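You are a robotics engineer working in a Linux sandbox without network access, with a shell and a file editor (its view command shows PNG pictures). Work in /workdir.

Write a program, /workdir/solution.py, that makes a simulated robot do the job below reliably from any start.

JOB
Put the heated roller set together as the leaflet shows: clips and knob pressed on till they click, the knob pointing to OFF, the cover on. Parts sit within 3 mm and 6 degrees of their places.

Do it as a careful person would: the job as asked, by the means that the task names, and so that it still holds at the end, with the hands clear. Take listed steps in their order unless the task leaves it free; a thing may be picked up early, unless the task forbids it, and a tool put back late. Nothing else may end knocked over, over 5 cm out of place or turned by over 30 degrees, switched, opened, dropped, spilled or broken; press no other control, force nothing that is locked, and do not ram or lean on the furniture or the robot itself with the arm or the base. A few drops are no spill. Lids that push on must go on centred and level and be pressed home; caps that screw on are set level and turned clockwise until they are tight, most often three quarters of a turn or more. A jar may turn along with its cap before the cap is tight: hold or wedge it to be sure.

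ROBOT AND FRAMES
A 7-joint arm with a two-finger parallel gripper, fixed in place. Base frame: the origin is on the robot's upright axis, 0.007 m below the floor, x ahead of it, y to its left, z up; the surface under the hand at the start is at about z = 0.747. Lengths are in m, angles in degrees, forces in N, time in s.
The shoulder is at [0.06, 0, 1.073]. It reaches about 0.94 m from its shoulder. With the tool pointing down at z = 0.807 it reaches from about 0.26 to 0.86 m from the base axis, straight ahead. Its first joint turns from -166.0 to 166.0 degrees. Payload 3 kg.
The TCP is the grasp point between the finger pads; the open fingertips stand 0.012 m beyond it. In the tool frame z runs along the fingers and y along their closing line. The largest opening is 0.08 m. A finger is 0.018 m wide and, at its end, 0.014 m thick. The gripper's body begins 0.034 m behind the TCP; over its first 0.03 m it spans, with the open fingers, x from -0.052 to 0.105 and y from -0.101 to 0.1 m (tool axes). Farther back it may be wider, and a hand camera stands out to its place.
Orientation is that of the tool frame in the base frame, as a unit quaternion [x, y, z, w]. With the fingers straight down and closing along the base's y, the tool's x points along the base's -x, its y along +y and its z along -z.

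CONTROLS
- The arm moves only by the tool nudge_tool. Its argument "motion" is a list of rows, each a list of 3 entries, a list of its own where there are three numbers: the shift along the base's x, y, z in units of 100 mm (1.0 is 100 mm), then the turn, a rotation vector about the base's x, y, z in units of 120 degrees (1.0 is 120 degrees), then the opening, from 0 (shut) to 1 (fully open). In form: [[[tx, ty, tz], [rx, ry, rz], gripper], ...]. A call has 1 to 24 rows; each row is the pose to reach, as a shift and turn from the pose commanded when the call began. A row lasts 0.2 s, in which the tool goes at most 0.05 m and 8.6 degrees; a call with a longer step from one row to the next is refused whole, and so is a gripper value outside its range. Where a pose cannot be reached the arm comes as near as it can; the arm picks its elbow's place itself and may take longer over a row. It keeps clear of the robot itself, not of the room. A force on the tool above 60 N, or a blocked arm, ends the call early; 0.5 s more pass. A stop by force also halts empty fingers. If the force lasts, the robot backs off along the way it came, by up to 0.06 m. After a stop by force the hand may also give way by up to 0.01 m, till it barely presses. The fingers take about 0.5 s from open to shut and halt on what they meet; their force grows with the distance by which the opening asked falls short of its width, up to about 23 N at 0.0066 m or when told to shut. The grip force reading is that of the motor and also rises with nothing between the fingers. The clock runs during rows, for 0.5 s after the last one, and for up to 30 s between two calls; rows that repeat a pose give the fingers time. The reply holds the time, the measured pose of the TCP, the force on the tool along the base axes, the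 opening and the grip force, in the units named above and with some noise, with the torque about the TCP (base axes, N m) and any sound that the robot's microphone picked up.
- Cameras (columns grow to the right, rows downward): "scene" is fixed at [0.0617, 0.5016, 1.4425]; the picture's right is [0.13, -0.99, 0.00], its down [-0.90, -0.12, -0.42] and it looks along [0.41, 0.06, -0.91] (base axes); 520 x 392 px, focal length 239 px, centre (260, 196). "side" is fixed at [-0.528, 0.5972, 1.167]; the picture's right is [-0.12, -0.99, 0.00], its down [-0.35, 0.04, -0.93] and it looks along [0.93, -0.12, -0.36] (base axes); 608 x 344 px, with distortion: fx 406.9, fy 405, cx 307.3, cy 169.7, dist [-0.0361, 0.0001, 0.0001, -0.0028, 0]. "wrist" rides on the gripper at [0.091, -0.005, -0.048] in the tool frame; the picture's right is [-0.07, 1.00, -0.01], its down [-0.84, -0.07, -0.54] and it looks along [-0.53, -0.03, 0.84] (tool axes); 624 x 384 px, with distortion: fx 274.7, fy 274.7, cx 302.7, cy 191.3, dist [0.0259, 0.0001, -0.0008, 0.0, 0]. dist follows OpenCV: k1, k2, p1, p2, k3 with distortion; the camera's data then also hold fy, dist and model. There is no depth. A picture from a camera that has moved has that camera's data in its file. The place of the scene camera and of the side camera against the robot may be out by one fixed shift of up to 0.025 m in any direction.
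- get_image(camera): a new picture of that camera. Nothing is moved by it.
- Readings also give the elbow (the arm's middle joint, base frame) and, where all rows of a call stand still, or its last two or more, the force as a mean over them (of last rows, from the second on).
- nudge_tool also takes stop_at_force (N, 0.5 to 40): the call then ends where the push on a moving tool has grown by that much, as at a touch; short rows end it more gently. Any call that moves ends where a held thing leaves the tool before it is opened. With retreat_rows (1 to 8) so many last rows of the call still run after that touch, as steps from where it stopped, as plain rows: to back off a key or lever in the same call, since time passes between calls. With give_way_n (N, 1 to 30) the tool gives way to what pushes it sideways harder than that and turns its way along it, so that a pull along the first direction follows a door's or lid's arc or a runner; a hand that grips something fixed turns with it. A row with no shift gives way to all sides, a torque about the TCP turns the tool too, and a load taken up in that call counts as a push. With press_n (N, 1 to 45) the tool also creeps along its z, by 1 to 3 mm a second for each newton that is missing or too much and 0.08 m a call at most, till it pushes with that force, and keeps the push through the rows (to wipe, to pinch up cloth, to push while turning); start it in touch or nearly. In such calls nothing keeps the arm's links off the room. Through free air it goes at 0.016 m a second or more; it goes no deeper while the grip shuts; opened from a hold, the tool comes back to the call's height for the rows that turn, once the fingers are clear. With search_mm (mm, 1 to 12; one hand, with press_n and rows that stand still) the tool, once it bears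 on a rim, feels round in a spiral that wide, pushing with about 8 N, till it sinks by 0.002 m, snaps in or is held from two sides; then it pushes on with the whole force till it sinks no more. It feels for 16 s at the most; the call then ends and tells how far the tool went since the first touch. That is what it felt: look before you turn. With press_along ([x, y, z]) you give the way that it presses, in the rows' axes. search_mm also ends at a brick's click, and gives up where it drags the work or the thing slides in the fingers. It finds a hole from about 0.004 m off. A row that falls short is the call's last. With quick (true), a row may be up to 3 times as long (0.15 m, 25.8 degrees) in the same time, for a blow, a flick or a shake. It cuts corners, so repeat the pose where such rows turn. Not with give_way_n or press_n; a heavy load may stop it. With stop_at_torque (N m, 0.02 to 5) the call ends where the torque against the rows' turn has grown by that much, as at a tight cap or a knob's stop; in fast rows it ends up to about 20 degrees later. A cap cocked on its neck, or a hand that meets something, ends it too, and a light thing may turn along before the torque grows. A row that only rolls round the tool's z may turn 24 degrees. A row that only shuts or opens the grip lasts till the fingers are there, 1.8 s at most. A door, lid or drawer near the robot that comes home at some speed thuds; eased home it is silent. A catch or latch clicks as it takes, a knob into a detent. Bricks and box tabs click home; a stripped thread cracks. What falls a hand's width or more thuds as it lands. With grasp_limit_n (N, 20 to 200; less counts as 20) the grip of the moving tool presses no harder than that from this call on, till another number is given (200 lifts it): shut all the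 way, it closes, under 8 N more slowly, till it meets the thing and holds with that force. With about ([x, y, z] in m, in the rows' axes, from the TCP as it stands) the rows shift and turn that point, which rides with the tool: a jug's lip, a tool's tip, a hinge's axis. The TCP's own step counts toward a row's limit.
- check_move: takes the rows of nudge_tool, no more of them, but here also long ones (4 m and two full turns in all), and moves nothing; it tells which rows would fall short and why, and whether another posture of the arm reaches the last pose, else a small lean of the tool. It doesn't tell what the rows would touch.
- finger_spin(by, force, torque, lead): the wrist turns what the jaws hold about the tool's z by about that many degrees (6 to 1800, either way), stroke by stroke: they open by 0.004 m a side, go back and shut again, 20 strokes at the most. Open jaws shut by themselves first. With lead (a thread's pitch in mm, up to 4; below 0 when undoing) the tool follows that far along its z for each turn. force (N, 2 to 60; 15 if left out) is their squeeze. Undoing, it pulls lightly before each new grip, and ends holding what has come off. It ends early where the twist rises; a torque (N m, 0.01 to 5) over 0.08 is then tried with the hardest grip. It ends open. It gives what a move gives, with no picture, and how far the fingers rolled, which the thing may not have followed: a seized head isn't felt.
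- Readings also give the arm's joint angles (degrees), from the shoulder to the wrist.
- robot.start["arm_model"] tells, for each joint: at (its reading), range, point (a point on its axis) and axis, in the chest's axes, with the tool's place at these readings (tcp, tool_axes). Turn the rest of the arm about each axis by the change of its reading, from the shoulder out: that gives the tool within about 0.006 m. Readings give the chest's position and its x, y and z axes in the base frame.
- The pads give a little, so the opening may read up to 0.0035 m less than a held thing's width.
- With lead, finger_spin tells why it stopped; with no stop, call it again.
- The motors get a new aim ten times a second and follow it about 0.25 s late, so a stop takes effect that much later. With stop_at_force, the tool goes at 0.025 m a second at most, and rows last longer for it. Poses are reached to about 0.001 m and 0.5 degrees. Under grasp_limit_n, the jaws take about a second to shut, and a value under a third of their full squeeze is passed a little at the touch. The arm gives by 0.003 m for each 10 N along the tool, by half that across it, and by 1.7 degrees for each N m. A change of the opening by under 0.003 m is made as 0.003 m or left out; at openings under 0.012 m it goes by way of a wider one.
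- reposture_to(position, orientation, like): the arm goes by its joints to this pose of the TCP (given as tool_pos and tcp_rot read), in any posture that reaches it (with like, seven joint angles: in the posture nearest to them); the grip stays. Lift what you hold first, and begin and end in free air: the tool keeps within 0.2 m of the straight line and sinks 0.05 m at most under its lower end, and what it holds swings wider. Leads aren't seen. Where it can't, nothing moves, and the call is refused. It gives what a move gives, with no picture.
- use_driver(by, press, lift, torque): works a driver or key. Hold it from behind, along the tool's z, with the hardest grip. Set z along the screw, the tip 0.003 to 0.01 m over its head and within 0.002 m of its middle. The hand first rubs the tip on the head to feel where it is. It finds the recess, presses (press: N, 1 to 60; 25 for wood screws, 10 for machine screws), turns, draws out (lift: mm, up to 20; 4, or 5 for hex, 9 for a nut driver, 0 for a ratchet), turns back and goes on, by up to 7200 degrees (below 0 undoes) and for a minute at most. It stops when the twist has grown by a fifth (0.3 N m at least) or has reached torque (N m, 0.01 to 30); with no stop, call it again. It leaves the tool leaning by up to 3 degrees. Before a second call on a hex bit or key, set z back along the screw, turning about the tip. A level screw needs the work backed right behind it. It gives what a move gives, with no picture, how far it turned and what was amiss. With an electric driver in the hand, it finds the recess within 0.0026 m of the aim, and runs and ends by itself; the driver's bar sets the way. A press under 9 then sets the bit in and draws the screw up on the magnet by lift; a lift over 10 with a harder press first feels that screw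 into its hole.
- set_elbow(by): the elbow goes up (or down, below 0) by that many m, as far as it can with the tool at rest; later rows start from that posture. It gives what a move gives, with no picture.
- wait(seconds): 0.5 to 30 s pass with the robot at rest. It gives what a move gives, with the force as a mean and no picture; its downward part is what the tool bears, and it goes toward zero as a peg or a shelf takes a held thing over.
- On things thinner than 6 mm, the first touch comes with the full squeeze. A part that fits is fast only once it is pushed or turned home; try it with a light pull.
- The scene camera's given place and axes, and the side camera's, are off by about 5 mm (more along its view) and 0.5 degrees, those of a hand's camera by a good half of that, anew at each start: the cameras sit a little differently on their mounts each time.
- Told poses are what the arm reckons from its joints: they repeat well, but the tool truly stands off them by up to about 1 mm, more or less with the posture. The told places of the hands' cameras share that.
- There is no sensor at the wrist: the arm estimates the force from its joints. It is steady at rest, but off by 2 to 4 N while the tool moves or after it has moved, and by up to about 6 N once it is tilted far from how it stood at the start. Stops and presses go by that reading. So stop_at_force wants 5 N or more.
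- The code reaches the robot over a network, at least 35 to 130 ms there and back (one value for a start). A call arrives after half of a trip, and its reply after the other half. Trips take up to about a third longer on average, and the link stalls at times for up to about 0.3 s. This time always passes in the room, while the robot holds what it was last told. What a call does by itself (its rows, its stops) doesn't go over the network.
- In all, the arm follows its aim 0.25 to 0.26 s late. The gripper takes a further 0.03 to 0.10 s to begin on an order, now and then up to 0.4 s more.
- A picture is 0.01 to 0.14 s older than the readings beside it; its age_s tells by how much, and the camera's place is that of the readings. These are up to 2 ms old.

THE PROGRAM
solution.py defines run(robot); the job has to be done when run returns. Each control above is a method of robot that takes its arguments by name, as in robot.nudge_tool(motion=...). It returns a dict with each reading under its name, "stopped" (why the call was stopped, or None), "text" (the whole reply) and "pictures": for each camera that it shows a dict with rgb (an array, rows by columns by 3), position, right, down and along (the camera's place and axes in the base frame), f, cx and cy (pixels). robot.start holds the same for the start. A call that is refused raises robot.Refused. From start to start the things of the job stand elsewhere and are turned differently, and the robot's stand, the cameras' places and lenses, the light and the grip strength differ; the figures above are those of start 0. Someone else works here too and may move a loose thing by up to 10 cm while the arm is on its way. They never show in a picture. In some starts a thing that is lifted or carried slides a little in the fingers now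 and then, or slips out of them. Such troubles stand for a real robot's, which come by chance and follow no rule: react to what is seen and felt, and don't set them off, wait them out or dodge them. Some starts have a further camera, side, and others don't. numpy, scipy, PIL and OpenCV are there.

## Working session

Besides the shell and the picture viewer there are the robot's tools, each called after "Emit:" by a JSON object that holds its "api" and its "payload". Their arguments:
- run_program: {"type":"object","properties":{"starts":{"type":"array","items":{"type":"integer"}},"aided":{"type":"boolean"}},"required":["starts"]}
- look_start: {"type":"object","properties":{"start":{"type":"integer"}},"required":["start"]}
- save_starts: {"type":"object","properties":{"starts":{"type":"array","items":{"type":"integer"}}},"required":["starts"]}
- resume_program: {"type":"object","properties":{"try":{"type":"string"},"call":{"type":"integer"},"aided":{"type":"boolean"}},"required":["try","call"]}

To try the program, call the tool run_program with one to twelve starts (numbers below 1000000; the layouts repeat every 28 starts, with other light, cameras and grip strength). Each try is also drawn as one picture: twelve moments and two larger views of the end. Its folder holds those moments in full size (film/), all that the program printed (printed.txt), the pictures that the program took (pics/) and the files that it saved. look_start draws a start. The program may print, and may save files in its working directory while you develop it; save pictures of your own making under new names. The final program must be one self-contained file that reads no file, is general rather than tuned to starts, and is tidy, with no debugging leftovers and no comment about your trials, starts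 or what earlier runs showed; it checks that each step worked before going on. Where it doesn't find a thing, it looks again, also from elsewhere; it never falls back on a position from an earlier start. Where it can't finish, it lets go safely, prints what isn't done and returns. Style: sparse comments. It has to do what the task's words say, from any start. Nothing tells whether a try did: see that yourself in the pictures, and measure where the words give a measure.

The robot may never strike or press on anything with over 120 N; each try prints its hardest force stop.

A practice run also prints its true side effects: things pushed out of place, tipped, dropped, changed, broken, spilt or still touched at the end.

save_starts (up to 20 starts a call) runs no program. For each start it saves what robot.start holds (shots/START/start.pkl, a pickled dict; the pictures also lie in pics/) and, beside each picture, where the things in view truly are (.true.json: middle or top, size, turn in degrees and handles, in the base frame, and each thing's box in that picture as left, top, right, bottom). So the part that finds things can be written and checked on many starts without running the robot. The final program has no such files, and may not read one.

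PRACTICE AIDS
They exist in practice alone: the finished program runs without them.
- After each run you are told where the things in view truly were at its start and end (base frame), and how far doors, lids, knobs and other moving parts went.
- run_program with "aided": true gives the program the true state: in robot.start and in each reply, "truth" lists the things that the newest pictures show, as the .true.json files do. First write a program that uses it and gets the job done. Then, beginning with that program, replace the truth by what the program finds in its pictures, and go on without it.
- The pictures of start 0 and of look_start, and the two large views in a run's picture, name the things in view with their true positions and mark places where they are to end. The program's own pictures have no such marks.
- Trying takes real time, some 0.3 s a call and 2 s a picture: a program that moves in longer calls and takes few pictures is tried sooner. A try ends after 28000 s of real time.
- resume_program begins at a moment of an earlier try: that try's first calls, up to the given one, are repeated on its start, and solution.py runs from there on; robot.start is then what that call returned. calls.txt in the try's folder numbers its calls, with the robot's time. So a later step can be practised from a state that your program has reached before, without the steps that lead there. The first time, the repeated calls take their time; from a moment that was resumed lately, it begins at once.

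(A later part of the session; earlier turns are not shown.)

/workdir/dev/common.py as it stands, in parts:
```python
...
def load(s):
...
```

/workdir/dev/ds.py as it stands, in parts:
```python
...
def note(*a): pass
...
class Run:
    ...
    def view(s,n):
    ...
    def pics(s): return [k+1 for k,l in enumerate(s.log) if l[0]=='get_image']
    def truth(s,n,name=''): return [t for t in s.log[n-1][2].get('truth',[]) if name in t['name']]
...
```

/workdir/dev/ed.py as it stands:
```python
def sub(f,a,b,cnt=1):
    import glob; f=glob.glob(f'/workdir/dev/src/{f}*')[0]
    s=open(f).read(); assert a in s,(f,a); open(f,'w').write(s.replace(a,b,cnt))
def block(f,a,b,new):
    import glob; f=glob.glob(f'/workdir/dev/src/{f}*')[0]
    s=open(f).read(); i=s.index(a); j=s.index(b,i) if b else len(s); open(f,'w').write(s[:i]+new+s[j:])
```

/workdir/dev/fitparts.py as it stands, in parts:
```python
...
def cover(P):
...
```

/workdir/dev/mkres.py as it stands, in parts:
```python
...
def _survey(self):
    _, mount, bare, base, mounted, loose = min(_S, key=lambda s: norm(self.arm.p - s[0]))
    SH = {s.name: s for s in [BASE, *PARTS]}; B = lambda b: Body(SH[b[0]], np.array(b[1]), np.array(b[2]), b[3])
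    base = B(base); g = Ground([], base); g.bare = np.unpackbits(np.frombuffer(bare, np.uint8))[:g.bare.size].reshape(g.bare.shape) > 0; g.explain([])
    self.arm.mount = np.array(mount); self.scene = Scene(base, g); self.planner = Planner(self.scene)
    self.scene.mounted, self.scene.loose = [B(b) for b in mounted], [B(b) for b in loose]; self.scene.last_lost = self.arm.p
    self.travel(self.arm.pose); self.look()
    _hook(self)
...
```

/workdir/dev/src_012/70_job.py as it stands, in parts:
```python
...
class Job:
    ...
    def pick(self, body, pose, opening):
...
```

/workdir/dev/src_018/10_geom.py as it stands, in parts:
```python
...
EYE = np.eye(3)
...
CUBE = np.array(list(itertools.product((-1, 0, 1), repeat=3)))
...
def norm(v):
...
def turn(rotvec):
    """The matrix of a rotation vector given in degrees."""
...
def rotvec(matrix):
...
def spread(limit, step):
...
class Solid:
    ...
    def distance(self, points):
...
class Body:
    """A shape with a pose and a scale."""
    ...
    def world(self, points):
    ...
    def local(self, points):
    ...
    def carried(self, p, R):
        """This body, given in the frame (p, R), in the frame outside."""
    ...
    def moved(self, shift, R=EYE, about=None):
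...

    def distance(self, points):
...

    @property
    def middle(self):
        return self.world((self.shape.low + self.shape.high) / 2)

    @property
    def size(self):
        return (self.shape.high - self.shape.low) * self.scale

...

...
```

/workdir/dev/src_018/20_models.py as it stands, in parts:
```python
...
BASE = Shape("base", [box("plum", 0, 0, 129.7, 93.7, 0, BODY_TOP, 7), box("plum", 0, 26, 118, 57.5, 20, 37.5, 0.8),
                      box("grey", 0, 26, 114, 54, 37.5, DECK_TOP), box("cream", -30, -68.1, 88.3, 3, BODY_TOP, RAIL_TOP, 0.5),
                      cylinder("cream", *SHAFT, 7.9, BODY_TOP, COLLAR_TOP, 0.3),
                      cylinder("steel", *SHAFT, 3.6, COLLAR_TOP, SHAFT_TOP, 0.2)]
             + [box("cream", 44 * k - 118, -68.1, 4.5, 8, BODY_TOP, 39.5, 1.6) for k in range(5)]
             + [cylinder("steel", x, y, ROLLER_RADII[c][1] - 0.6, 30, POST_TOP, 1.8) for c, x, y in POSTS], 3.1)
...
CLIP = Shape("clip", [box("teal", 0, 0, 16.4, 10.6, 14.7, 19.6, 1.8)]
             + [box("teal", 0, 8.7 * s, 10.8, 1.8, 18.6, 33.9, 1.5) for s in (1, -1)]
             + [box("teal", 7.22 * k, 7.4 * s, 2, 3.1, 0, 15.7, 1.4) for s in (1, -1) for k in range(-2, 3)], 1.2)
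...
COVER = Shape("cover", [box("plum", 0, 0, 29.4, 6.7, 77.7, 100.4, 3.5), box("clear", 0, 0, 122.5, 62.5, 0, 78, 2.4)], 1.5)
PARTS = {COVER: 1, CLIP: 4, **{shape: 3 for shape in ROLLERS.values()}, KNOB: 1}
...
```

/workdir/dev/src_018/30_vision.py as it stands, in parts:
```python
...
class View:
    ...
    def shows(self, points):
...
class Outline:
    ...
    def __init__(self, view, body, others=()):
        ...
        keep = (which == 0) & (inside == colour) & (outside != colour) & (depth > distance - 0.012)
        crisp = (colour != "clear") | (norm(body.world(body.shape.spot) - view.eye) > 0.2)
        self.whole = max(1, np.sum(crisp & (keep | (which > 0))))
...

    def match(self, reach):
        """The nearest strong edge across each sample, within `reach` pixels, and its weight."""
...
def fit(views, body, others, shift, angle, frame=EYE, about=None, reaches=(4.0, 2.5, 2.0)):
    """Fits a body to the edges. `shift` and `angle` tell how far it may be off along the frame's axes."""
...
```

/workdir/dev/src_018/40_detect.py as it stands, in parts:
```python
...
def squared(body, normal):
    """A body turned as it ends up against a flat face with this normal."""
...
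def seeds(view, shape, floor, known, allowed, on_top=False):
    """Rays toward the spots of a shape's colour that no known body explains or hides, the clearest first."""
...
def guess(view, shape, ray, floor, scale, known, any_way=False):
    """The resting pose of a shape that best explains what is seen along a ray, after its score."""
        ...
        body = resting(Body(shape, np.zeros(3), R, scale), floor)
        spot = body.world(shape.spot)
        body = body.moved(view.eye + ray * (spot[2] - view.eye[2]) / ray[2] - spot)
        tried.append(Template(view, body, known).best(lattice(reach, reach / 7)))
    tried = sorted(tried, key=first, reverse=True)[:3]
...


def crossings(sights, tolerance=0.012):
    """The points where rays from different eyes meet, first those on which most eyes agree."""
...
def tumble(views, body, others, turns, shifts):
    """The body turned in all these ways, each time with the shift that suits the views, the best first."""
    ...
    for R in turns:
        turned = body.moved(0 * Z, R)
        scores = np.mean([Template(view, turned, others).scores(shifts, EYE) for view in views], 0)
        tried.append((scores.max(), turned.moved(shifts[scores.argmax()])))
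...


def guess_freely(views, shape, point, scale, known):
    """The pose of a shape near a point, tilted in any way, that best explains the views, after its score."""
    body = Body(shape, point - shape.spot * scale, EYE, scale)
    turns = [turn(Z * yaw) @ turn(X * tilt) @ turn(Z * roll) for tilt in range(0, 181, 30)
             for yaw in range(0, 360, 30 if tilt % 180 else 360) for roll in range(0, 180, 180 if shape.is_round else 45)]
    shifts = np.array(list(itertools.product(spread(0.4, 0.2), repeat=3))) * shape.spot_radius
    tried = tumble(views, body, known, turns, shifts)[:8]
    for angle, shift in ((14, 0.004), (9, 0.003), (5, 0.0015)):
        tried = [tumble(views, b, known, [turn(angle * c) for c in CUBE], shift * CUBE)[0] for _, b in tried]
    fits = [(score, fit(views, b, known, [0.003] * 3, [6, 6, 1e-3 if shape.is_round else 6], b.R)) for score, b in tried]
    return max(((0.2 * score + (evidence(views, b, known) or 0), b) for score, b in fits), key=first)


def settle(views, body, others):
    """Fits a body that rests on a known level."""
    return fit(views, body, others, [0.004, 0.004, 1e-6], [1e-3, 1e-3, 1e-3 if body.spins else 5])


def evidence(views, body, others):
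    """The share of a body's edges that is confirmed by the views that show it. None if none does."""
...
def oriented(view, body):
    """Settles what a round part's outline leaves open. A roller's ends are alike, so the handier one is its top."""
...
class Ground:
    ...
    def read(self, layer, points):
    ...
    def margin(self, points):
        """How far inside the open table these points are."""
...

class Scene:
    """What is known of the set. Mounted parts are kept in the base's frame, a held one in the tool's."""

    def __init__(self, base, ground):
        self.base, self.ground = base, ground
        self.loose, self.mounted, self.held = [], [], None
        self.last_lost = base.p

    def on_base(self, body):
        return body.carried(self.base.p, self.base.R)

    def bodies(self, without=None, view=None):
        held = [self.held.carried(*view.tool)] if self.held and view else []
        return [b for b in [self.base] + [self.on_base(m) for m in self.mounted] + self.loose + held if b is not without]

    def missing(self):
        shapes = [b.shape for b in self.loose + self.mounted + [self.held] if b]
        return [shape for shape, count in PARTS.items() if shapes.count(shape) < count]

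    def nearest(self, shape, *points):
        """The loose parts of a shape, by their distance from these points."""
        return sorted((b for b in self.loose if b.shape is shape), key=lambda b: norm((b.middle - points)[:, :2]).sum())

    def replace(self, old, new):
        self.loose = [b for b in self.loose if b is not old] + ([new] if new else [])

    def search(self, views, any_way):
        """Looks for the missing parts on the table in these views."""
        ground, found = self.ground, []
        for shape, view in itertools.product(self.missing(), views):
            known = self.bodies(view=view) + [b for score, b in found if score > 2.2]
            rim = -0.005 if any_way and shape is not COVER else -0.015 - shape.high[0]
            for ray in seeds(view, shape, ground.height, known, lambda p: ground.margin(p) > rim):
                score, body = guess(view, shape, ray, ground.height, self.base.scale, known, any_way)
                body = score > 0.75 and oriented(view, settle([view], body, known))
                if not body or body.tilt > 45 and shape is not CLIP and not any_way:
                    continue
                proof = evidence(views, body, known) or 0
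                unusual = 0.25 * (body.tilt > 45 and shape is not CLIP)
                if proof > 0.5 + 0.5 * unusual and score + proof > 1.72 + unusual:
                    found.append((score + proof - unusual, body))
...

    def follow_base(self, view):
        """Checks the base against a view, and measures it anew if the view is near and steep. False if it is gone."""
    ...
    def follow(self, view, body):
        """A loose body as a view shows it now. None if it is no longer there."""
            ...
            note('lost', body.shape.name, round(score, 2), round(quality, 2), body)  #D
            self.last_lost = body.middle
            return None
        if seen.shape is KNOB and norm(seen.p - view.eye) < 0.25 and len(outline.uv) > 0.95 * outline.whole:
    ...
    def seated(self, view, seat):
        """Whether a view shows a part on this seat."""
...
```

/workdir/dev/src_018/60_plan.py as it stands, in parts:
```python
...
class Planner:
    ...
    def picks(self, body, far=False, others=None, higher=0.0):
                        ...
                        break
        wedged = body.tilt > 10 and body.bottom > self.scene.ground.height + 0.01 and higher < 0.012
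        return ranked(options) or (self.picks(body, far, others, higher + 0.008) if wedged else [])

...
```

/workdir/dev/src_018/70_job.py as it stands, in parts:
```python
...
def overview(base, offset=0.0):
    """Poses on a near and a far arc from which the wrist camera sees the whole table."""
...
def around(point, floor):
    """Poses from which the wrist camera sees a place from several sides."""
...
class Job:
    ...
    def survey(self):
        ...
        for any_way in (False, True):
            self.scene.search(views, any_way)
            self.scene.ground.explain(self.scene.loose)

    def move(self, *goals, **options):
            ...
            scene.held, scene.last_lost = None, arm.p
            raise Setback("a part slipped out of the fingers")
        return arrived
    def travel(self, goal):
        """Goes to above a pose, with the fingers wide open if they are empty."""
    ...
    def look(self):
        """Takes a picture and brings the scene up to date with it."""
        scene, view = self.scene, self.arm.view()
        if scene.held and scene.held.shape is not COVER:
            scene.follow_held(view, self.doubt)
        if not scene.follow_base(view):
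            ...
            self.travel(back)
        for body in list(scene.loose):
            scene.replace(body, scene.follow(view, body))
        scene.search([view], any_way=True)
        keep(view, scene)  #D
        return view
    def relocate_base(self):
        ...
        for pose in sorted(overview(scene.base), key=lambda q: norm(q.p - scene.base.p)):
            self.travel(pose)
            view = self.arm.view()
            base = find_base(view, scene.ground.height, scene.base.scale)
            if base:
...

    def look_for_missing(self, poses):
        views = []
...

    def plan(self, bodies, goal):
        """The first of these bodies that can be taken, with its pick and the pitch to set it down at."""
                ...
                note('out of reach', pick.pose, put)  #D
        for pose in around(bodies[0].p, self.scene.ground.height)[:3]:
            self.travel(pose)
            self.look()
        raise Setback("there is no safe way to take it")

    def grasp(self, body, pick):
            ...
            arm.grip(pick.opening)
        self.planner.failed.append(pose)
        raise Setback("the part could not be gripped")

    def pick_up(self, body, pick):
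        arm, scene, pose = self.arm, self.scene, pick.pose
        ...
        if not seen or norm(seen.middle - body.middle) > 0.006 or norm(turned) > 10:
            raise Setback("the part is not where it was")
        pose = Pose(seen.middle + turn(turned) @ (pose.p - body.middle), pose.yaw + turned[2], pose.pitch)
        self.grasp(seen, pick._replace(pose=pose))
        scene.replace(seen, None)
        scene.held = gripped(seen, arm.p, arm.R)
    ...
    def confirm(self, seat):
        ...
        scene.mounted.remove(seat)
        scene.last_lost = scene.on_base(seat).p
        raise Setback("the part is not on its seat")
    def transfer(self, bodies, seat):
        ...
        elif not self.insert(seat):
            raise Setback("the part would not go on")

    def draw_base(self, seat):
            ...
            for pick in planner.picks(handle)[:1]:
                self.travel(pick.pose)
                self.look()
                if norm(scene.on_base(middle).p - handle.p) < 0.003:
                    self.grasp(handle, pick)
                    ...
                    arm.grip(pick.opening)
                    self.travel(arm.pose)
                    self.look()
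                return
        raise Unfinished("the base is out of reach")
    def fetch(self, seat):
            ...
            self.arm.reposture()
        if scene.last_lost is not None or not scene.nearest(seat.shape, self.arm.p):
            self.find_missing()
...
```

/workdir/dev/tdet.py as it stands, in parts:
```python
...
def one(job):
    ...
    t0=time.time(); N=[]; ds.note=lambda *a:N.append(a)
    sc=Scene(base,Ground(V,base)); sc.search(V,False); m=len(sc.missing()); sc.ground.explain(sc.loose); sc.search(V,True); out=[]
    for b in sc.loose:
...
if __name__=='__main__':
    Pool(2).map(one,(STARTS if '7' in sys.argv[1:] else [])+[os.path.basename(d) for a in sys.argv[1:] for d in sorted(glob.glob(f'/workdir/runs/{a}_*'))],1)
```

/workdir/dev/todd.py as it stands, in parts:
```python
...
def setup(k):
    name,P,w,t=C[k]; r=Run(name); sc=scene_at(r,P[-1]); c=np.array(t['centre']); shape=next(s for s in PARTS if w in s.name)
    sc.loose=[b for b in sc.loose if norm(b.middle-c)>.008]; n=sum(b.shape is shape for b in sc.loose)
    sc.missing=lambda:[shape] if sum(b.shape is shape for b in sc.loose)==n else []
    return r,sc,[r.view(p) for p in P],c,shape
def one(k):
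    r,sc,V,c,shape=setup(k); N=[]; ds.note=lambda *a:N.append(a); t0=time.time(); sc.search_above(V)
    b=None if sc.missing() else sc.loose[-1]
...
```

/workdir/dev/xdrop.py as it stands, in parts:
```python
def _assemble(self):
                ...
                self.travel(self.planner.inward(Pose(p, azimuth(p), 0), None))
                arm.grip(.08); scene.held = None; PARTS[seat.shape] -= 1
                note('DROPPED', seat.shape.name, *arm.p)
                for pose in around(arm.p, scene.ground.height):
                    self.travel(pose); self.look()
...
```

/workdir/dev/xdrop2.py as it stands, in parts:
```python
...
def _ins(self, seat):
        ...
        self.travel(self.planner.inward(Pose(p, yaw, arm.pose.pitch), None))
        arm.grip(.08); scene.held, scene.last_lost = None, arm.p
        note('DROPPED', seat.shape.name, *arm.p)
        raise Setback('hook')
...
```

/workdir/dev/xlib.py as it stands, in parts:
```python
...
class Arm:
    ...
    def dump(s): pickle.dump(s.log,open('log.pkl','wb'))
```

```bash
cd /workdir/dev; for d in ../runs/018_*; do echo "$(basename $d): $(awk '/DROPPED cover/{exit} 1' $d/notes.txt | grep -E 'DROPPED|SETBACK|thud| lost [a-z]|felt|REFUSED| above ' | grep -v hook | sed -E 's/ B\(.*//; s/ P\(.*//; s/felt.*/felt/; s/SETBACK //; s/the part is not where it was/moved/; s/a part slipped out of the fingers/DROP/; s/the part would not go on/NOGO/; s/the part could not be gripped/NOGRIP/; s/ roller//; s/(DROPPED [a-z]+).*/\1/; s/\[.*\]//' | head -14 | tr '\n' ';')"; done | grep -v -E 'start(1|47|55):'
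```

```text
018_start0: 37 HEARD thud;38 pink DROP;53 pink NOGRIP;63 pink moved;101 pink moved;110 DROPPED pink;119 above pink  1.2 0;136 lost pink 0.91 0.18;136 pink moved;153 pink moved;263 yellow DROP;523 HEARD thud;524 clip DROP;557 knob moved;
018_start14: 123 DROPPED blue;132 above blue  1.24 0;141 HEARD thud;142 blue DROP;175 lost blue 1.12 0.36;175 blue moved;379 clip moved;491 felt;
018_start45: 70 HEARD thud;71 pink DROP;90 pink moved;107 pink moved;264 HEARD thud;265 clip DROP;346 HEARD thud;347 clip DROP;407 clip moved;444 HEARD thud;445 clip DROP;456 clip DROP;481 DROPPED clip;
018_start46: 38 DROPPED pink;47 above pink  1.16 0;64 pink moved;83 pink moved;379 DROPPED clip;388 above clip  0.92 0;
018_start5: 173 yellow DROP;215 DROPPED clip;224 above clip  1.3 0;446 cover DROP;
018_start53: 87 blue DROP;298 DROPPED clip;412 HEARD thud;413 clip DROP;423 HEARD thud;424 clip DROP;444 clip moved;
018_start54: 265 HEARD thud;265 DROPPED clip;
018_start6: 122 DROPPED blue;131 above blue  1.28 0;162 blue moved;340 DROPPED clip;366 lost clip 1.44 0.53;368 lost clip 1.32 0.49;374 lost clip 1.38 0.5;385 lost clip 1.39 0.56;388 lost clip 1.5 0.55;402 lost clip 1.25 0.33;402 clip moved;419 clip moved;
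018_start9: 139 DROPPED yellow;209 yellow moved;281 clip NOGRIP;345 DROPPED clip;354 above clip  1.07 0;379 lost clip 1.25 0.4;379 clip moved;
```

```bash
cd /workdir/dev; cat > tfound.py <<'E'
from ds import *
import sys,re
R=collections.defaultdict(list)
for d in [d for a in sys.argv[1:] for d in sorted(glob.glob(f'/workdir/runs/{a}_*'))]:
    name=os.path.basename(d); r=Run(name)
    for l in open(d+'/notes.txt'):
        m=re.match(r'(\d+) (found|lost) (\w+)\D*? ([-\d.]+) ?([\d.]*) B\((\S+) (\S+) (\S+) t(\d+)',l)
        if not m or int(m[1])<r.kept[0][0] or m[2]=='found' and float(m[4])<1.5: continue
        n=int(m[1]); c=np.array([float(m[k]) for k in (6,7,8)]); T=[t for k in range(max(1,n-6),n+1) for t in r.truth(k,m[3])] if m[2]=='found' else r.truth(n,m[3])
        dd=min([norm(c-t['centre']) for t in T]+[1]); v=r.view(max(p for p in r.pics() if p<=n))
        R[m[2],dd<(.008 if m[2]=='found' else .004)].append((float(m[4]),m[5],m[3][:4],'t'+m[9],round(dd*1e3),round(float(norm(c-v.eye)),2),name.replace('start',''),n))
f=lambda L:'\n'.join(' '.join(map(str,x)) for x in L)
print('true found',len(R['found',True])); print(f(sorted(R['found',True])[:10])); print('false found',len(R['found',False])); print(f(sorted(R['found',False])[::-1][:22])); print('lost but there'); print(f(R['lost',True][:14]))
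E
python tfound.py 014 016 017 018
```

```text
true found 76
1.8  knob t180 2 0.28 014_5 550
1.9  knob t0 2 0.28 014_5 670
1.91  clip t90 8 0.2 018_6 374
2.0  clip t90 8 0.2 018_6 385
2.01  clip t90 7 0.22 018_6 366
2.01  knob t0 1 0.28 014_5 512
2.04  clip t90 7 0.18 018_6 388
2.05  clip t90 2 0.32 017_0 114
2.06  knob t0 1 0.28 014_5 651
2.08  yell t90 2 0.32 018_9 143
false found 40
2.49  blue t0 15 0.18 018_14 175
2.35  cove t0 159 0.21 018_46 640
2.29  cove t0 30 0.23 018_9 625
2.18  cove t0 27 0.23 018_46 651
2.16  cove t0 39 0.53 018_46 667
2.16  cove t0 25 0.23 018_46 622
2.12  cove t0 51 0.21 018_6 499
2.1  yell t90 617 0.52 016_53 48
2.1  cove t0 30 0.14 018_46 643
2.03  cove t0 40 0.55 018_46 559
2.03  cove t0 38 0.17 018_46 670
2.03  clip t90 8 0.3 018_6 342
2.0  cove t0 78 0.27 018_53 534
1.99  cove t0 35 0.51 018_46 637
1.95  cove t0 36 0.18 018_46 589
1.94  cove t0 56 0.19 018_46 646
1.92  knob t90 971 0.69 018_55 556
1.89  clip t90 9 0.17 018_6 368
1.88  knob t90 1000 0.58 018_55 582
1.88  knob t90 970 0.69 018_55 514
1.85  cove t0 27 0.24 018_46 577
1.84  cove t0 520 0.38 018_6 541
lost but there
0.86 0.47 knob t180 2 0.2 014_5 543
0.85 0.5 knob t180 1 0.2 014_5 668
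1.38 0.67 clip t90 1 0.32 017_0 114
0.96 0.47 clip t90 1 0.4 017_45 64
1.5 0.6 clip t90 2 0.33 017_6 164
0.91 0.18 pink t90 1 0.17 018_0 136
1.25 0.4 clip t90 1 0.18 018_9 379
```

```bash
cd /workdir/dev; python - <<'E'
from ed import *
sub('40','turned = body.moved(0 * Z, R)\n','turned = body.moved(0 * Z, R, body.spot)\n')
sub('10','''    @property
    def size(self):''','''    @property
    def spot(self):
        """The middle of its main colour."""
        return self.world(self.shape.spot)

    @property
    def size(self):''')
import glob,re
for f in glob.glob('src/[34]*.py'):
    s=open(f).read(); open(f,'w').write(s.replace('body.world(body.shape.spot)','body.spot'))
sub('40','''        spot = body.world(shape.spot)
        body = body.moved(view.eye + ray * (spot[2] - view.eye[2]) / ray[2] - spot)
''','''        body = body.moved(view.eye + ray * (body.spot[2] - view.eye[2]) / ray[2] - body.spot)
''')
block('40','def guess_freely','def settle','''def guess_freely(views, shape, point, scale, known):
    """The tilted pose of a shape near a point that best explains the views, after its score."""
    body = Body(shape, point - shape.spot * scale, EYE, scale)
    tilts, roll_step = ((0, 15, 30), 20) if shape is COVER else (range(0, 181, 30), 180 if shape.is_round else 45)
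    turns = [turn(Z * yaw) @ turn(X * tilt) @ turn(Z * roll) for tilt in tilts
             for yaw in range(0, 360, 30 if tilt % 180 else 360) for roll in range(0, 180, roll_step)]
    shifts = np.array(list(itertools.product(spread(0.4, 0.2), repeat=3))) * shape.spot_radius
    tried = tumble(views, body, known, turns, shifts)[:8]
    for angle, shift in ((14, 0.004), (9, 0.003), (5, 0.0015)):
        tried = [tumble(views, b, known, [turn(angle * c) for c in CUBE], shift * CUBE)[0] for _, b in tried]
    play = [6, 6, 1e-3 if shape.is_round else 6]
    fits = [(score, fit(views, b, known, [0.003] * 3, play, b.R, b.spot)) for score, b in tried]
    score, body = max(((0.2 * score + (evidence(views, b, known) or 0), b) for score, b in fits), key=first)
    flat = Body(shape, body.spot - squared(body, Z).R @ shape.spot * scale, squared(body, Z).R, scale)
    return score, flat if norm(rotvec(flat.R @ body.R.T)) < 6 else body


''')
block('40','class Scene:','    def follow_base','''class Scene:
    """What is known of the set. Mounted parts are kept in the base's frame, a held one in the tool's.

    What a single view shows of a missing part is only a glimpse. Leads are the places to look for such parts."""

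    def __init__(self, base, ground):
        self.base, self.ground = base, ground
        self.loose, self.mounted, self.held = [], [], None
        self.glimpsed, self.leads = [], []

    def on_base(self, body):
        return body.carried(self.base.p, self.base.R)

    def bodies(self, without=None, view=None):
        held = [self.held.carried(*view.tool)] if self.held and view else []
        fixed = [self.base] + [self.on_base(m) for m in self.mounted]
        return [b for b in fixed + self.loose + self.glimpsed + held if b is not without]

    def missing(self, found=()):
        shapes = [b.shape for b in [*self.loose, *self.mounted, self.held, *found] if b]
        return [shape for shape, count in PARTS.items() if shapes.count(shape) < count]

    def nearest(self, shape, *points):
        """The loose parts of a shape, by their distance from these points."""
        return sorted((b for b in self.loose if b.shape is shape), key=lambda b: norm((b.middle - points)[:, :2]).sum())

    def forget(self, body):
        self.loose.remove(body)
        self.leads.append(body.middle)

    def search(self, views, any_way=True):
        """The missing parts that these views show on the table."""
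        ground, found = self.ground, []
        for shape, view in itertools.product(self.missing(), views):
            known = self.bodies(view=view) + [b for score, b in found if score > 2.2]
            rim = -0.005 if any_way and shape is not COVER else -0.015 - shape.high[0]
            for ray in seeds(view, shape, ground.height, known, lambda p: ground.margin(p) > rim):
                score, body = guess(view, shape, ray, ground.height, self.base.scale, known, any_way)
                body = score > 0.75 and oriented(view, settle([view], body, known))
                if not body or body.tilt > 45 and shape is not CLIP and not any_way:
                    continue
                proof = evidence(views, body, known) or 0
                unusual = 0.25 * (body.tilt > 45 and shape is not CLIP)
                if proof > 0.5 + 0.5 * unusual and score + proof > 1.72 + unusual and self.has_room(body):
                    found.append((score + proof - unusual, body))
        chosen = []
        for score, body in sorted(found, key=first, reverse=True):
            if body.shape in self.missing(chosen) and self.has_room(body, chosen):
                note('found' if len(views) > 1 else 'glimpsed', body.shape.name, round(score, 2), body)  #D
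                chosen.append(body)
        return chosen

    def search_above(self, views, shape):
        """A part of this shape that the views show on or against other things, or None."""
        ground, known = self.ground, self.bodies()
        sights = [(view.eye, [ray for on_top in (False, True) for ray in seeds(
            view, shape, ground.height + 0.04, known, lambda p: ground.margin(p) > 0, on_top)]) for view in views]
        points = [p for p in crossings(sights) if 0 < p[2] - ground.height < 0.115 + shape.spot[2]
                  and any(b.distance(p[None]) < 0.03 + shape.high[0] for b in known)]
        for point in points[:5]:
            facing = [view for view in views if view.shows(point)]
            if len(facing) > 1:
                score, body = guess_freely(facing, shape, point, self.base.scale, known)
                note('above', shape.name, point, round(score, 2), 0, body)  #D
                if score > 0.9 and self.has_room(body):
                    return oriented(facing[0], body)
        return None

    def has_room(self, body, found=()):
        """Whether a body is outside the table, the base's housing and the other parts."""
        core = body.middle + 0.35 * body.size * CUBE @ body.R.T
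        return (core[:, 2].min() > self.ground.height - 0.003 and BASE.solids[0].distance(self.base.local(core)).min() > -0.003
                and all(b.distance(body.spot[None]) > 0.005 for b in self.bodies(self.base) + list(found)))

''')
sub('40','''            self.last_lost = body.middle
''','''            self.leads.append(body.middle)
''')
sub('70','''            self.scene.search(views, any_way)
''','''            self.scene.loose += self.scene.search(views, any_way)
''')
sub('70','''            scene.held, scene.last_lost = None, arm.p
''','''            scene.held = None
            scene.leads.append(arm.p)
''')
sub('70','''        scene, view = self.scene, self.arm.view()
''','''        scene, view = self.scene, self.arm.view()
        scene.glimpsed = []
''')
sub('70','''        for body in list(scene.loose):
            scene.replace(body, scene.follow(view, body))
        scene.search([view], any_way=True)
''','''        scene.loose = [seen for seen in (scene.follow(view, body) for body in scene.loose) if seen]
        scene.glimpsed = scene.search([view])
        scene.leads += [body.middle for body in scene.glimpsed]
''')
block('70','    def look_for_missing','    def plan','''    def look_from(self, pose):
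        self.travel(pose)
        return self.look()

    def examine(self, place):
        """Looks for the missing parts around a place, from several sides."""
        scene = self.scene
        views = [self.look_from(pose) for pose in around(place, scene.ground.height + 0.1 * (COVER in scene.missing()))]
        scene.glimpsed = []
        scene.loose += [body for body in scene.search(views) if norm((body.middle - place)[:2]) < 0.15]
        for shape in scene.missing():
            scene.loose += filter(None, [scene.search_above(views, shape)])

    def find_missing(self):
        """Follows the leads, then scans the whole table and looks on the base and the cover."""
        scene, examined, views = self.scene, [], []
        poses = overview(scene.base, 9) + overview(scene.base, -9)
        hosts = [body.p for body in scene.bodies() if body.shape in (BASE, COVER)]
        while scene.missing() and (scene.leads or poses or hosts):
            if poses and not scene.leads:
                views.append(self.look_from(poses.pop(0)))
                continue
            place = (scene.leads or hosts).pop()
            if all(norm((place - p)[:2]) > 0.05 for p in examined):
                examined.append(place)
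                self.examine(place)
        scene.glimpsed, scene.leads = [], []
        scene.loose += scene.search(views)

''')
sub('70','''        for pose in around(bodies[0].p, self.scene.ground.height)[:3]:
            self.travel(pose)
            self.look()
''','''        self.scene.forget(bodies[0])
''')
sub('70','''        self.planner.failed.append(pose)
''','''        self.planner.failed.append(pose)
        if body in scene.loose:
            scene.forget(body)
''')
sub('70','scene.replace(seen, None)','scene.loose.remove(seen)')
sub('70','''        self.travel(pose)
        self.look()
        seen =''','''        self.look_from(pose)
        seen =''')
sub('70','''            self.travel(pose)
            self.look()
            if planner''','''            self.look_from(pose)
            if planner''')
sub('70','''            self.travel(pose)
            if scene.seated(self.look(), seat):''','''            if scene.seated(self.look_from(pose), seat):''')
sub('70','scene.last_lost = scene.on_base(seat).p','scene.leads.append(scene.on_base(seat).p)')
sub('70','''                self.travel(pick.pose)
                self.look()
''','''                self.look_from(pick.pose)
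''')
sub('70','''                    self.travel(arm.pose)
                    self.look()
''','''                    self.look_from(arm.pose)
''')
sub('70','if scene.last_lost is not None or not scene.nearest','if scene.leads or not scene.nearest')
sub('60','wedged = body.tilt > 10 and body.bottom > self.scene.ground.height + 0.01 and higher < 0.012','wedged = body.tilt > 5 and body.top > self.scene.ground.height + 0.045 and higher < 0.012')
sub('60','higher + 0.008','higher + 0.005')
E
sed -i 's/sc.search(V,False); m=/sc.loose+=sc.search(V,False); m=/; s/sc.search(V,True); out/sc.loose+=sc.search(V,True); out/' tdet.py
sed -i 's/self.scene.last_lost = self.arm.p/self.scene.leads = [self.arm.p]/' mkres.py
sed -i 's/scene.held, scene.last_lost = None, arm.p/scene.held, scene.leads = None, [arm.p]/' xdrop2.py
python - <<'E'
import pickle
C=pickle.load(open('odd.pkl','rb'))[:30]+pickle.load(open('cov.pkl','rb')); pickle.dump(C,open('odd.pkl','wb'))
s=open('todd.py').read()
s=s.replace("sc.search_above(V)","sc.loose+=[b for b in sc.search(V) if norm(b.middle-c)<.1]; tb=not sc.missing(); sc.loose+=filter(None,[sc.missing() and sc.search_above(V,shape)])")
s=s.replace("sc.missing=lambda:[shape] if sum(b.shape is shape for b in sc.loose)==n else []","sc.missing=lambda f=():[shape] if sum(b.shape is shape for b in sc.loose+list(f))==n else []")
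s=s.replace("if norm(b.middle-c)>.008]","if norm(b.middle-c)>.008 and not b.shape is shape is COVER]; sc.mounted=[b for b in sc.mounted if b.shape is not COVER]").replace("'->',","'->',tb and 'T%.2f'%N[0][2],")
open('todd.py','w').write(s)
E
timeout 570 python todd.py 30 31 32 33 34 35 36 37
```

```text
30 cove 24 -> False None (229 0.55 0.00 275) (138 0.57 0.00 105) (114 0.84 0.00 89) (38 0.85 0.00 8) 91
31 cove 29 -> False None (32 0.81 0.00 2) (103 0.51 0.00 89) (102 0.34 0.00 116) (120 0.46 0.00 96) (136 0.51 0.00 121) 185
33 cove 11 -> False (2, 10) (48 0.94 0.00 2) 31
32 cove 157 -> False None (339 0.78 0.00 321) (323 0.27 0.00 331) (257 0.62 0.00 295) (311 0.26 0.00 327) (247 0.52 0.00 223) 131
34 cove 30 -> False (2, 32) (29 1.29 0.00 2) 39
36 cove 29 -> False (2, 30) (48 1.27 0.00 2) 31
37 cove 12 -> False (2, 12) (38 1.23 0.00 2) 28
35 cove 157 -> False None (191 0.66 0.00 178) (240 0.72 0.00 242) (273 0.40 0.00 236) (239 0.44 0.00 217) (233 0.59 0.00 220) 121
```

```bash
cd /workdir/dev; wc -l src/*.py; cat build.sh; cat src/70_job.py
```

```text
  261 src/10_geom.py
   39 src/20_models.py
  241 src/30_vision.py
  344 src/40_detect.py
  149 src/50_arm.py
  236 src/60_plan.py
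  417 src/70_job.py
 1687 total
#!/bin/bash
# build.sh [final] [extra.py]
cd /workdir/dev
if [ "$1" = final ]; then cat src/*.py | grep -v '#D$' > ../solution.py; else cat src/*.py $1 wrap.py > ../solution.py; fi
python -m py_compile ../solution.py && wc -l ../solution.py
# ---------------------------------------------------------------- the job

STEPS = ([(ROLLERS[colour], [(x, y, DECK_TOP) for c, x, y in POSTS if c == colour]) for colour in ("pink", "blue", "yellow")]
         + [(CLIP, [(x, y, BODY_TOP) for x, y in BAYS]), (KNOB, [(*SHAFT, COLLAR_TOP)]), (COVER, [(0, 26, BODY_TOP)])])
ENTRY = {CLIP: RAIL_TOP, KNOB: SHAFT_TOP, COVER: DECK_TOP + 62}


class Unfinished(Exception):
    """The job cannot go on."""


class Setback(Exception):
    """A transfer failed and has to be planned anew."""


def overview(base, offset=0.0):
    """Poses on a near and a far arc from which the wrist camera sees the whole table."""
    return [Pose(SHOULDER + r * toward(angle), angle + 3 * offset, -10)
            for r, angles in ((0.38, (-36, 0, 36)), (0.6, (42, 22, 2, -18, -36)))
            for angle in azimuth(base.p) + offset + np.array(angles)]


def around(point, floor):
    """Poses from which the wrist camera sees a place from several sides."""
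    centre = at_height(SHOULDER + np.clip(radius(point), 0.36, INNER_RADIUS) * toward(azimuth(point)), floor + 0.2)
    return [Pose(centre, azimuth(point) + twist, -10) for twist in (0, -80, 80, 165)]


class Job:
    def __init__(self, robot):
        self.robot, self.arm = robot, Arm(robot)
        self.scene = self.planner = None
        self.width, self.doubt = 0.0, False
        self.to_do = {shape.name: len(places) for shape, places in STEPS}

    def first_sight(self):
        arm = self.arm
        facing = azimuth(arm.p)
        for turned in (None, 0, 25, -25, 50, -50):
            if turned is not None:
                arm.move(Pose(SHOULDER + 0.4 * toward(facing + turned), facing + turned, -5))
            base = (find_base(arm.view(), 0.74, 0.97)
                    or find_base(View(self.robot.get_image(camera="scene")["pictures"]["scene"]), 0.74, 0.97))
            if base:
                return base
        raise Unfinished("the base was not found")

    def view_from(self, pose):
        self.arm.move(pose)
        return self.arm.view()

    def survey(self):
        """Finds the base, calibrates the wrist camera on it and finds the loose parts."""
        arm = self.arm
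        for _ in range(3):
            arm.opening = 0.08
            base = self.first_sight()
            views = [self.view_from(pose) for pose in overview(base)]
            high = sorted(views, key=lambda v: -len(Outline(v, base).uv))[:4]
            base = find_base(high[0], 0.74, 0.97) or base
            base, arm.mount, quality = calibrate(high, base)
            note('coarse', base, base.scale, arm.mount, quality)  #D
            if quality < 0.5:
                continue
            facing, close = azimuth(base.p), []
            centre = base.p + Z * 0.155 - toward(facing) * max(0, radius(base.p) - 0.66)
            for yaw, pitch, back in ((150, -15, 0), (75, 0, 0.04), (-75, -15, 0), (0, -25, 0), (0, 15, 0.08)):
                close.append(self.view_from(Pose(centre - back * toward(facing + yaw), facing + yaw, pitch)))
            base, arm.mount, quality = calibrate(close + high[:3], base)
            note('fine', base, base.scale, arm.mount, quality)  #D
            if quality > 0.5:
                break
            arm.move(Pose(SHOULDER + 0.5 * toward(facing), facing))
        else:
            raise Unfinished("the base could not be measured")
        for view in views:
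            view.remount(arm.mount)
        self.scene = Scene(base, Ground(views, base))
        self.planner = Planner(self.scene)
        for any_way in (False, True):
            self.scene.loose += self.scene.search(views, any_way)
            self.scene.ground.explain(self.scene.loose)

    def move(self, *goals, **options):
        """Moves the arm and makes sure that a held part is still in the fingers."""
        arm, scene = self.arm, self.scene
        arrived = arm.move(*goals, **options)
        if scene.held and arm.stopped:
            arm.nudge(0 * Z)
        if scene.held and arm.gap < min(0.008, self.width - 0.006):
            scene.held = None
            scene.leads.append(arm.p)
            raise Setback("a part slipped out of the fingers")
        return arrived

    def travel(self, goal):
        """Goes to above a pose, with the fingers wide open if they are empty."""
        arm, held = self.arm, self.scene.held
        for _ in range(3):
            clear = self.planner.above(arm.pose, held)
            if clear.p[2] > arm.p[2] + 0.005 and not self.move(clear, step=0.02):
                continue
            if not held:
                arm.opening = 0.08
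            if self.move(*self.planner.route(arm.pose, goal, held)[1:], step=0.028 if held else 0.045):
                return
        raise Setback("the arm did not get through")

    def retreat(self):
        facing = azimuth(self.arm.p)
        self.travel(Pose(SHOULDER + 0.45 * toward(facing), facing))

    def look(self):
        """Takes a picture and brings the scene up to date with it."""
        scene, view = self.scene, self.arm.view()
        scene.glimpsed = []
        if scene.held and scene.held.shape is not COVER:
            scene.follow_held(view, self.doubt)
        if not scene.follow_base(view):
            back = self.arm.pose
            self.relocate_base()
            self.travel(back)
        scene.loose = [seen for seen in (scene.follow(view, body) for body in scene.loose) if seen]
        scene.glimpsed = scene.search([view])
        scene.leads += [body.middle for body in scene.glimpsed]
        keep(view, scene)  #D
        return view

    def relocate_base(self):
        scene = self.scene
        for pose in sorted(overview(scene.base), key=lambda q: norm(q.p - scene.base.p)):
            self.travel(pose)
            view = self.arm.view()
            base = find_base(view, scene.ground.height, scene.base.scale)
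            if base:
                ray = unit(base.p - view.eye)
                scene.base = base.moved(ray * (scene.ground.height - base.p[2]) / ray[2])
            if scene.follow_base(view) and evidence([view], scene.base, ()):
                return
        raise Unfinished("the base was lost from sight")

    def look_from(self, pose):
        self.travel(pose)
        return self.look()

    def examine(self, place):
        """Looks for the missing parts around a place, from several sides."""
        scene = self.scene
        views = [self.look_from(pose) for pose in around(place, scene.ground.height + 0.1 * (COVER in scene.missing()))]
        scene.glimpsed = []
        scene.loose += [body for body in scene.search(views) if norm((body.middle - place)[:2]) < 0.15]
        for shape in scene.missing():
            scene.loose += filter(None, [scene.search_above(views, shape)])

    def find_missing(self):
        """Follows the leads, then scans the whole table and looks on the base and the cover."""
        scene, examined, views = self.scene, [], []
        poses = overview(scene.base, 9) + overview(scene.base, -9)
        hosts = [body.p for body in scene.bodies() if body.shape in (BASE, COVER)]
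        while scene.missing() and (scene.leads or poses or hosts):
            if poses and not scene.leads:
                views.append(self.look_from(poses.pop(0)))
                continue
            place = (scene.leads or hosts).pop()
            if all(norm((place - p)[:2]) > 0.05 for p in examined):
                examined.append(place)
                self.examine(place)
        scene.glimpsed, scene.leads = [], []
        scene.loose += scene.search(views)

    def plan(self, bodies, goal):
        """The first of these bodies that can be taken, with its pick and the pitch to set it down at."""
        route = self.planner.route
        for body in bodies:
            for pick, put, pitch in self.planner.transfers(body, goal):
                held = body.within(pick.pose.p, pick.pose.R)
                if self.arm.can_reach(route(self.arm.pose, pick.pose) + [pick.pose] + route(pick.pose, put, held) + [put]):
                    note('plan', body.shape.name, body, pick.pose, round((pick.opening - pick.width) / MM), pick.skew, round(pick.cost), put, pitch)  #D
                    return body, pick, pitch
                note('out of reach', pick.pose, put)  #D
        self.scene.forget(bodies[0])
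        raise Setback("there is no safe way to take it")

    def grasp(self, body, pick):
        """Comes down on a body and shuts the fingers on it."""
        arm, scene, pose = self.arm, self.scene, pick.pose
        if clearance(pose, pick.opening, scene.bodies(body), scene.ground) < 0.0005:
            raise Setback("something is in the way")
        arm.opening, self.width = pick.opening, pick.width
        if self.move(pose.shifted(Z * 0.035), step=0.02) and self.move(pose, step=0.005, stop_at_force=8):
            arm.grip(0)
            note('gripped', round((arm.gap - self.width) / MM, 1), (arm.p - pose.p) / MM, arm.force)  #D
            least = min(pick.width, 2 * gripped(body, arm.p, arm.R).extent(Y))
            if least - 0.005 < arm.gap < pick.width + 0.003 + 0.0004 * pick.skew:
                return
            arm.grip(pick.opening)
        self.planner.failed.append(pose)
        if body in scene.loose:
            scene.forget(body)
        raise Setback("the part could not be gripped")

    def pick_up(self, body, pick):
        arm, scene, pose = self.arm, self.scene, pick.pose
        self.look_from(pose)
        seen = next(iter(scene.nearest(body.shape, body.middle)), None)
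        alike = not seen or all(b.spins and (b.shape is not KNOB or b.tilt > 90) for b in (body, seen))
        turned = 0 * Z if alike else rotvec(seen.R @ body.R.T)
        if not seen or norm(seen.middle - body.middle) > 0.006 or norm(turned) > 10:
            raise Setback("the part is not where it was")
        pose = Pose(seen.middle + turn(turned) @ (pose.p - body.middle), pose.yaw + turned[2], pose.pitch)
        self.grasp(seen, pick._replace(pose=pose))
        scene.loose.remove(seen)
        scene.held = gripped(seen, arm.p, arm.R)

    def release(self, spare):
        arm, scene = self.arm, self.scene
        body, scene.held = scene.held.carried(arm.p, arm.R), None
        arm.grip(max(self.width, arm.gap) + spare)
        return body

    def set_down(self, pitch, goal):
        """Puts the held part on a free place of the table."""
        arm, scene, planner = self.arm, self.scene, self.planner
        for _ in range(3):
            options = planner.rests(scene.held.carried(arm.p, arm.R), scene.held, self.width, pitch, goal, scene.bodies())
            pose = next((q for _, q in options[:12] if arm.can_reach(planner.route(arm.pose, q, scene.held) + [q])), None)
            if not pose:
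                pitch = 0.0
                continue
            self.look_from(pose)
            if planner.is_free(pose, scene.held, self.width):
                break
        else:
            raise Unfinished("there is no free place on the table")
        pose = planner.lowered(pose, scene.held, self.width)
        planner.used.append(pose.p)
        if self.move(pose.shifted(Z * 0.02), step=0.02):
            self.move(pose, step=0.004, stop_at_force=8)
        scene.loose.append(resting(squared(self.release(0.014), Z), scene.ground.height))

    def insert(self, seat):
        """Lowers the held part onto its seat and lets go. False if it would not go on."""
        arm, scene = self.arm, self.scene
        lead = ENTRY.get(seat.shape, POST_TOP) * MM * seat.scale - seat.p[2]
        spin, misses = None, 0
        for _ in range(12):
            options = self.planner.seatings(scene.held, self.width, scene.on_base(seat), scene.bodies(), spin)
            if not options or misses > 3:
                return False
            _, pose, spin = options[0]
            hover = pose.shifted(Z * (lead + 0.008))
            if norm((hover.p - arm.p)[:2]) > 0.015 or abs(hover.yaw - arm.pose.yaw) > 10:
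                self.travel(hover)
            elif norm(hover.p - arm.p) > 0.003:
                self.move(at_level(hover, arm.p[2]), hover, step=0.02)
            else:
                self.move(hover)
                if self.lower(pose, lead, seat.shape):
                    self.release(0.004)
                    scene.mounted.append(seat)
                    return True
                misses, self.doubt = misses + 1, True
                self.move(at_level(arm.pose, hover.p[2]), step=0.01)
            self.look()
        return False

    def lower(self, pose, lead, shape):
        """Lowers the held part to a pose and tells whether it went on far enough to be let go."""
        arm = self.arm
        enough = {CLIP: 0.006, KNOB: 0.0045, COVER: 0.011}.get(shape, 0.02)
        for _ in range(3):
            before = arm.p[2]
            self.move(pose.shifted(Z * -0.0005), step=0.004, stop_at_force=12)
            left = arm.p[2] - pose.p[2]
            note('lowered', (arm.p - pose.p) / MM, arm.force)  #D
            if left < 0.003 or before - arm.p[2] < 0.002 or left > lead - 0.003:
                break
            pose = at_level(arm.pose, pose.p[2])
        if left > 0.0045 and self.doubt:
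            arm.nudge(0 * Z, 0 * Z, press_n=8, search_mm=4)
            left = arm.p[2] - pose.p[2]
            note('felt', (arm.p - pose.p) / MM, arm.force, arm.stopped)  #D
        return left < enough

    def touch(self, seat):
        """Sets the shut fingertips on a part on its seat. One that stands too high counts as loose again."""
        arm, scene = self.arm, self.scene
        goal = scene.on_base(seat)
        options = self.planner.pressings(goal, arm.pose.yaw)
        pose = next((q for _, q in options[:10] if arm.can_reach([self.planner.above(q), q.shifted(Z * -0.02)])), None)
        if not pose:
            raise Setback("there is no safe way to press it")
        self.travel(pose)
        arm.grip(0)
        if self.move(pose.shifted(Z * 0.02), step=0.02):
            self.move(pose.shifted(Z * -0.002), step=0.003, stop_at_force=8)
        note('touch', seat.shape.name, pose, (arm.p - pose.p) / MM, arm.force)  #D
        excess = arm.p[2] - pose.p[2]
        if excess > (0.003 if seat.shape is COVER else 0.006):
            scene.mounted.remove(seat)
            scene.loose.append(goal.moved(Z * excess))
            self.doubt = True
            raise Setback("it stands too high")

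    def confirm(self, seat):
        """Looks at a seat, if need be from several sides. A part that is not seen there counts as missing."""
        scene = self.scene
        for pose in [self.arm.pose] + around(scene.on_base(seat).p, scene.ground.height):
            if scene.seated(self.look_from(pose), seat):
                return
        scene.mounted.remove(seat)
        scene.leads.append(scene.on_base(seat).p)
        raise Setback("the part is not on its seat")

    def transfer(self, bodies, seat):
        """Brings one of these bodies onto the seat, or else to a better place on the table."""
        body, pick, pitch = self.plan(bodies, self.scene.on_base(seat))
        self.pick_up(body, pick)
        if pitch is not None:
            self.set_down(pitch, self.scene.on_base(seat))
        elif not self.insert(seat):
            raise Setback("the part would not go on")

    def draw_base(self, seat):
        """Slides the base a little nearer by its middle post, or first takes a part out of its way."""
        arm, scene, planner = self.arm, self.scene, self.planner
        for _, shift, blocking in planner.draws()[:1]:
            if blocking:
                return self.transfer(blocking, seat)
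            middle = Body(POST, np.array([0, -2, DECK_TOP]) * MM * scene.base.scale, EYE, scene.base.scale)
            middle = next((m for m in scene.mounted if norm(m.p - middle.p) < 0.001), middle)
            handle = scene.on_base(middle)
            for pick in planner.picks(handle)[:1]:
                self.look_from(pick.pose)
                if norm(scene.on_base(middle).p - handle.p) < 0.003:
                    self.grasp(handle, pick)
                    start = arm.p
                    self.move(pick.pose.shifted(shift), step=0.004, stop_at_force=30)
                    note('drawn', (arm.p - start) / MM, arm.force)  #D
                    scene.base = scene.base.moved(at_height(arm.p - start, 0))
                    arm.grip(pick.opening)
                    self.look_from(arm.pose)
                return
        raise Unfinished("the base is out of reach")

    def fetch(self, seat):
        """Takes the next step toward filling a seat. If no such part can be taken, its neighbours make room."""
        scene = self.scene
        if abs(self.arm.joints[2]) > 55:
            self.retreat()
            self.arm.reposture()
        if scene.leads or not scene.nearest(seat.shape, self.arm.p):
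            self.find_missing()
        goal = scene.on_base(seat)
        parts = scene.nearest(seat.shape, self.arm.p, goal.p)
        if not parts:
            raise Unfinished(f"no {seat.shape.name} was found")
        if not self.planner.in_reach(goal):
            return self.draw_base(seat)
        if not any(self.planner.picks(part) for part in parts):
            parts = self.planner.blockers(parts[0]) or parts
        return self.draw_base(seat) if scene.base in parts else self.transfer(parts, seat)

    def mount(self, seat):
        arm, scene = self.arm, self.scene
        clicks, trouble = arm.clicks, "it was moved too often"
        self.planner.used.clear()
        for _ in range(20):
            try:
                if scene.held:
                    self.set_down(level_pitch(scene.held), scene.on_base(seat))
                if seat not in scene.mounted:
                    clicks = arm.clicks
                    self.fetch(seat)
                if seat in scene.mounted:
                    self.confirm(seat)
                    if seat.shape in ROLLERS.values() or arm.clicks > clicks:
                        return
                    self.touch(seat)
                    if seat.shape is COVER:
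                        return
                    arm.press(54)
                    trouble = "it did not click"
            except Setback as setback:
                trouble = setback
                note('SETBACK', seat.shape.name, setback)  #D
        raise Unfinished(f"the {seat.shape.name} could not be put on: {trouble}")

    def assemble(self):
        self.survey()
        base = self.scene.base
        for shape, places in STEPS:
            seats = [Body(shape, np.array(place) * MM * base.scale, EYE, base.scale) for place in places]
            for seat in sorted(seats, key=lambda s: -radius(self.scene.on_base(s).p)):
                self.mount(seat)
                self.to_do[shape.name] -= 1

    def withdraw(self):
        """Lets go of whatever is still held and takes the hand clear."""
        scene = self.scene
        with contextlib.suppress(Setback, Unfinished, self.robot.Refused):
            if scene and scene.held:
                self.set_down(level_pitch(scene.held), scene.base)
        with contextlib.suppress(Setback, self.robot.Refused):
            if scene:
                self.retreat()


def run(robot):
    job = Job(robot)
    try:
        job.assemble()
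        print("The roller set is put together.")
    except (Unfinished, robot.Refused) as trouble:
        left = ", ".join(f"{count} x {name}" for name, count in job.to_do.items() if count)
        print(f"Stopped because {trouble}. Not put on: {left}.")
    job.withdraw()
```

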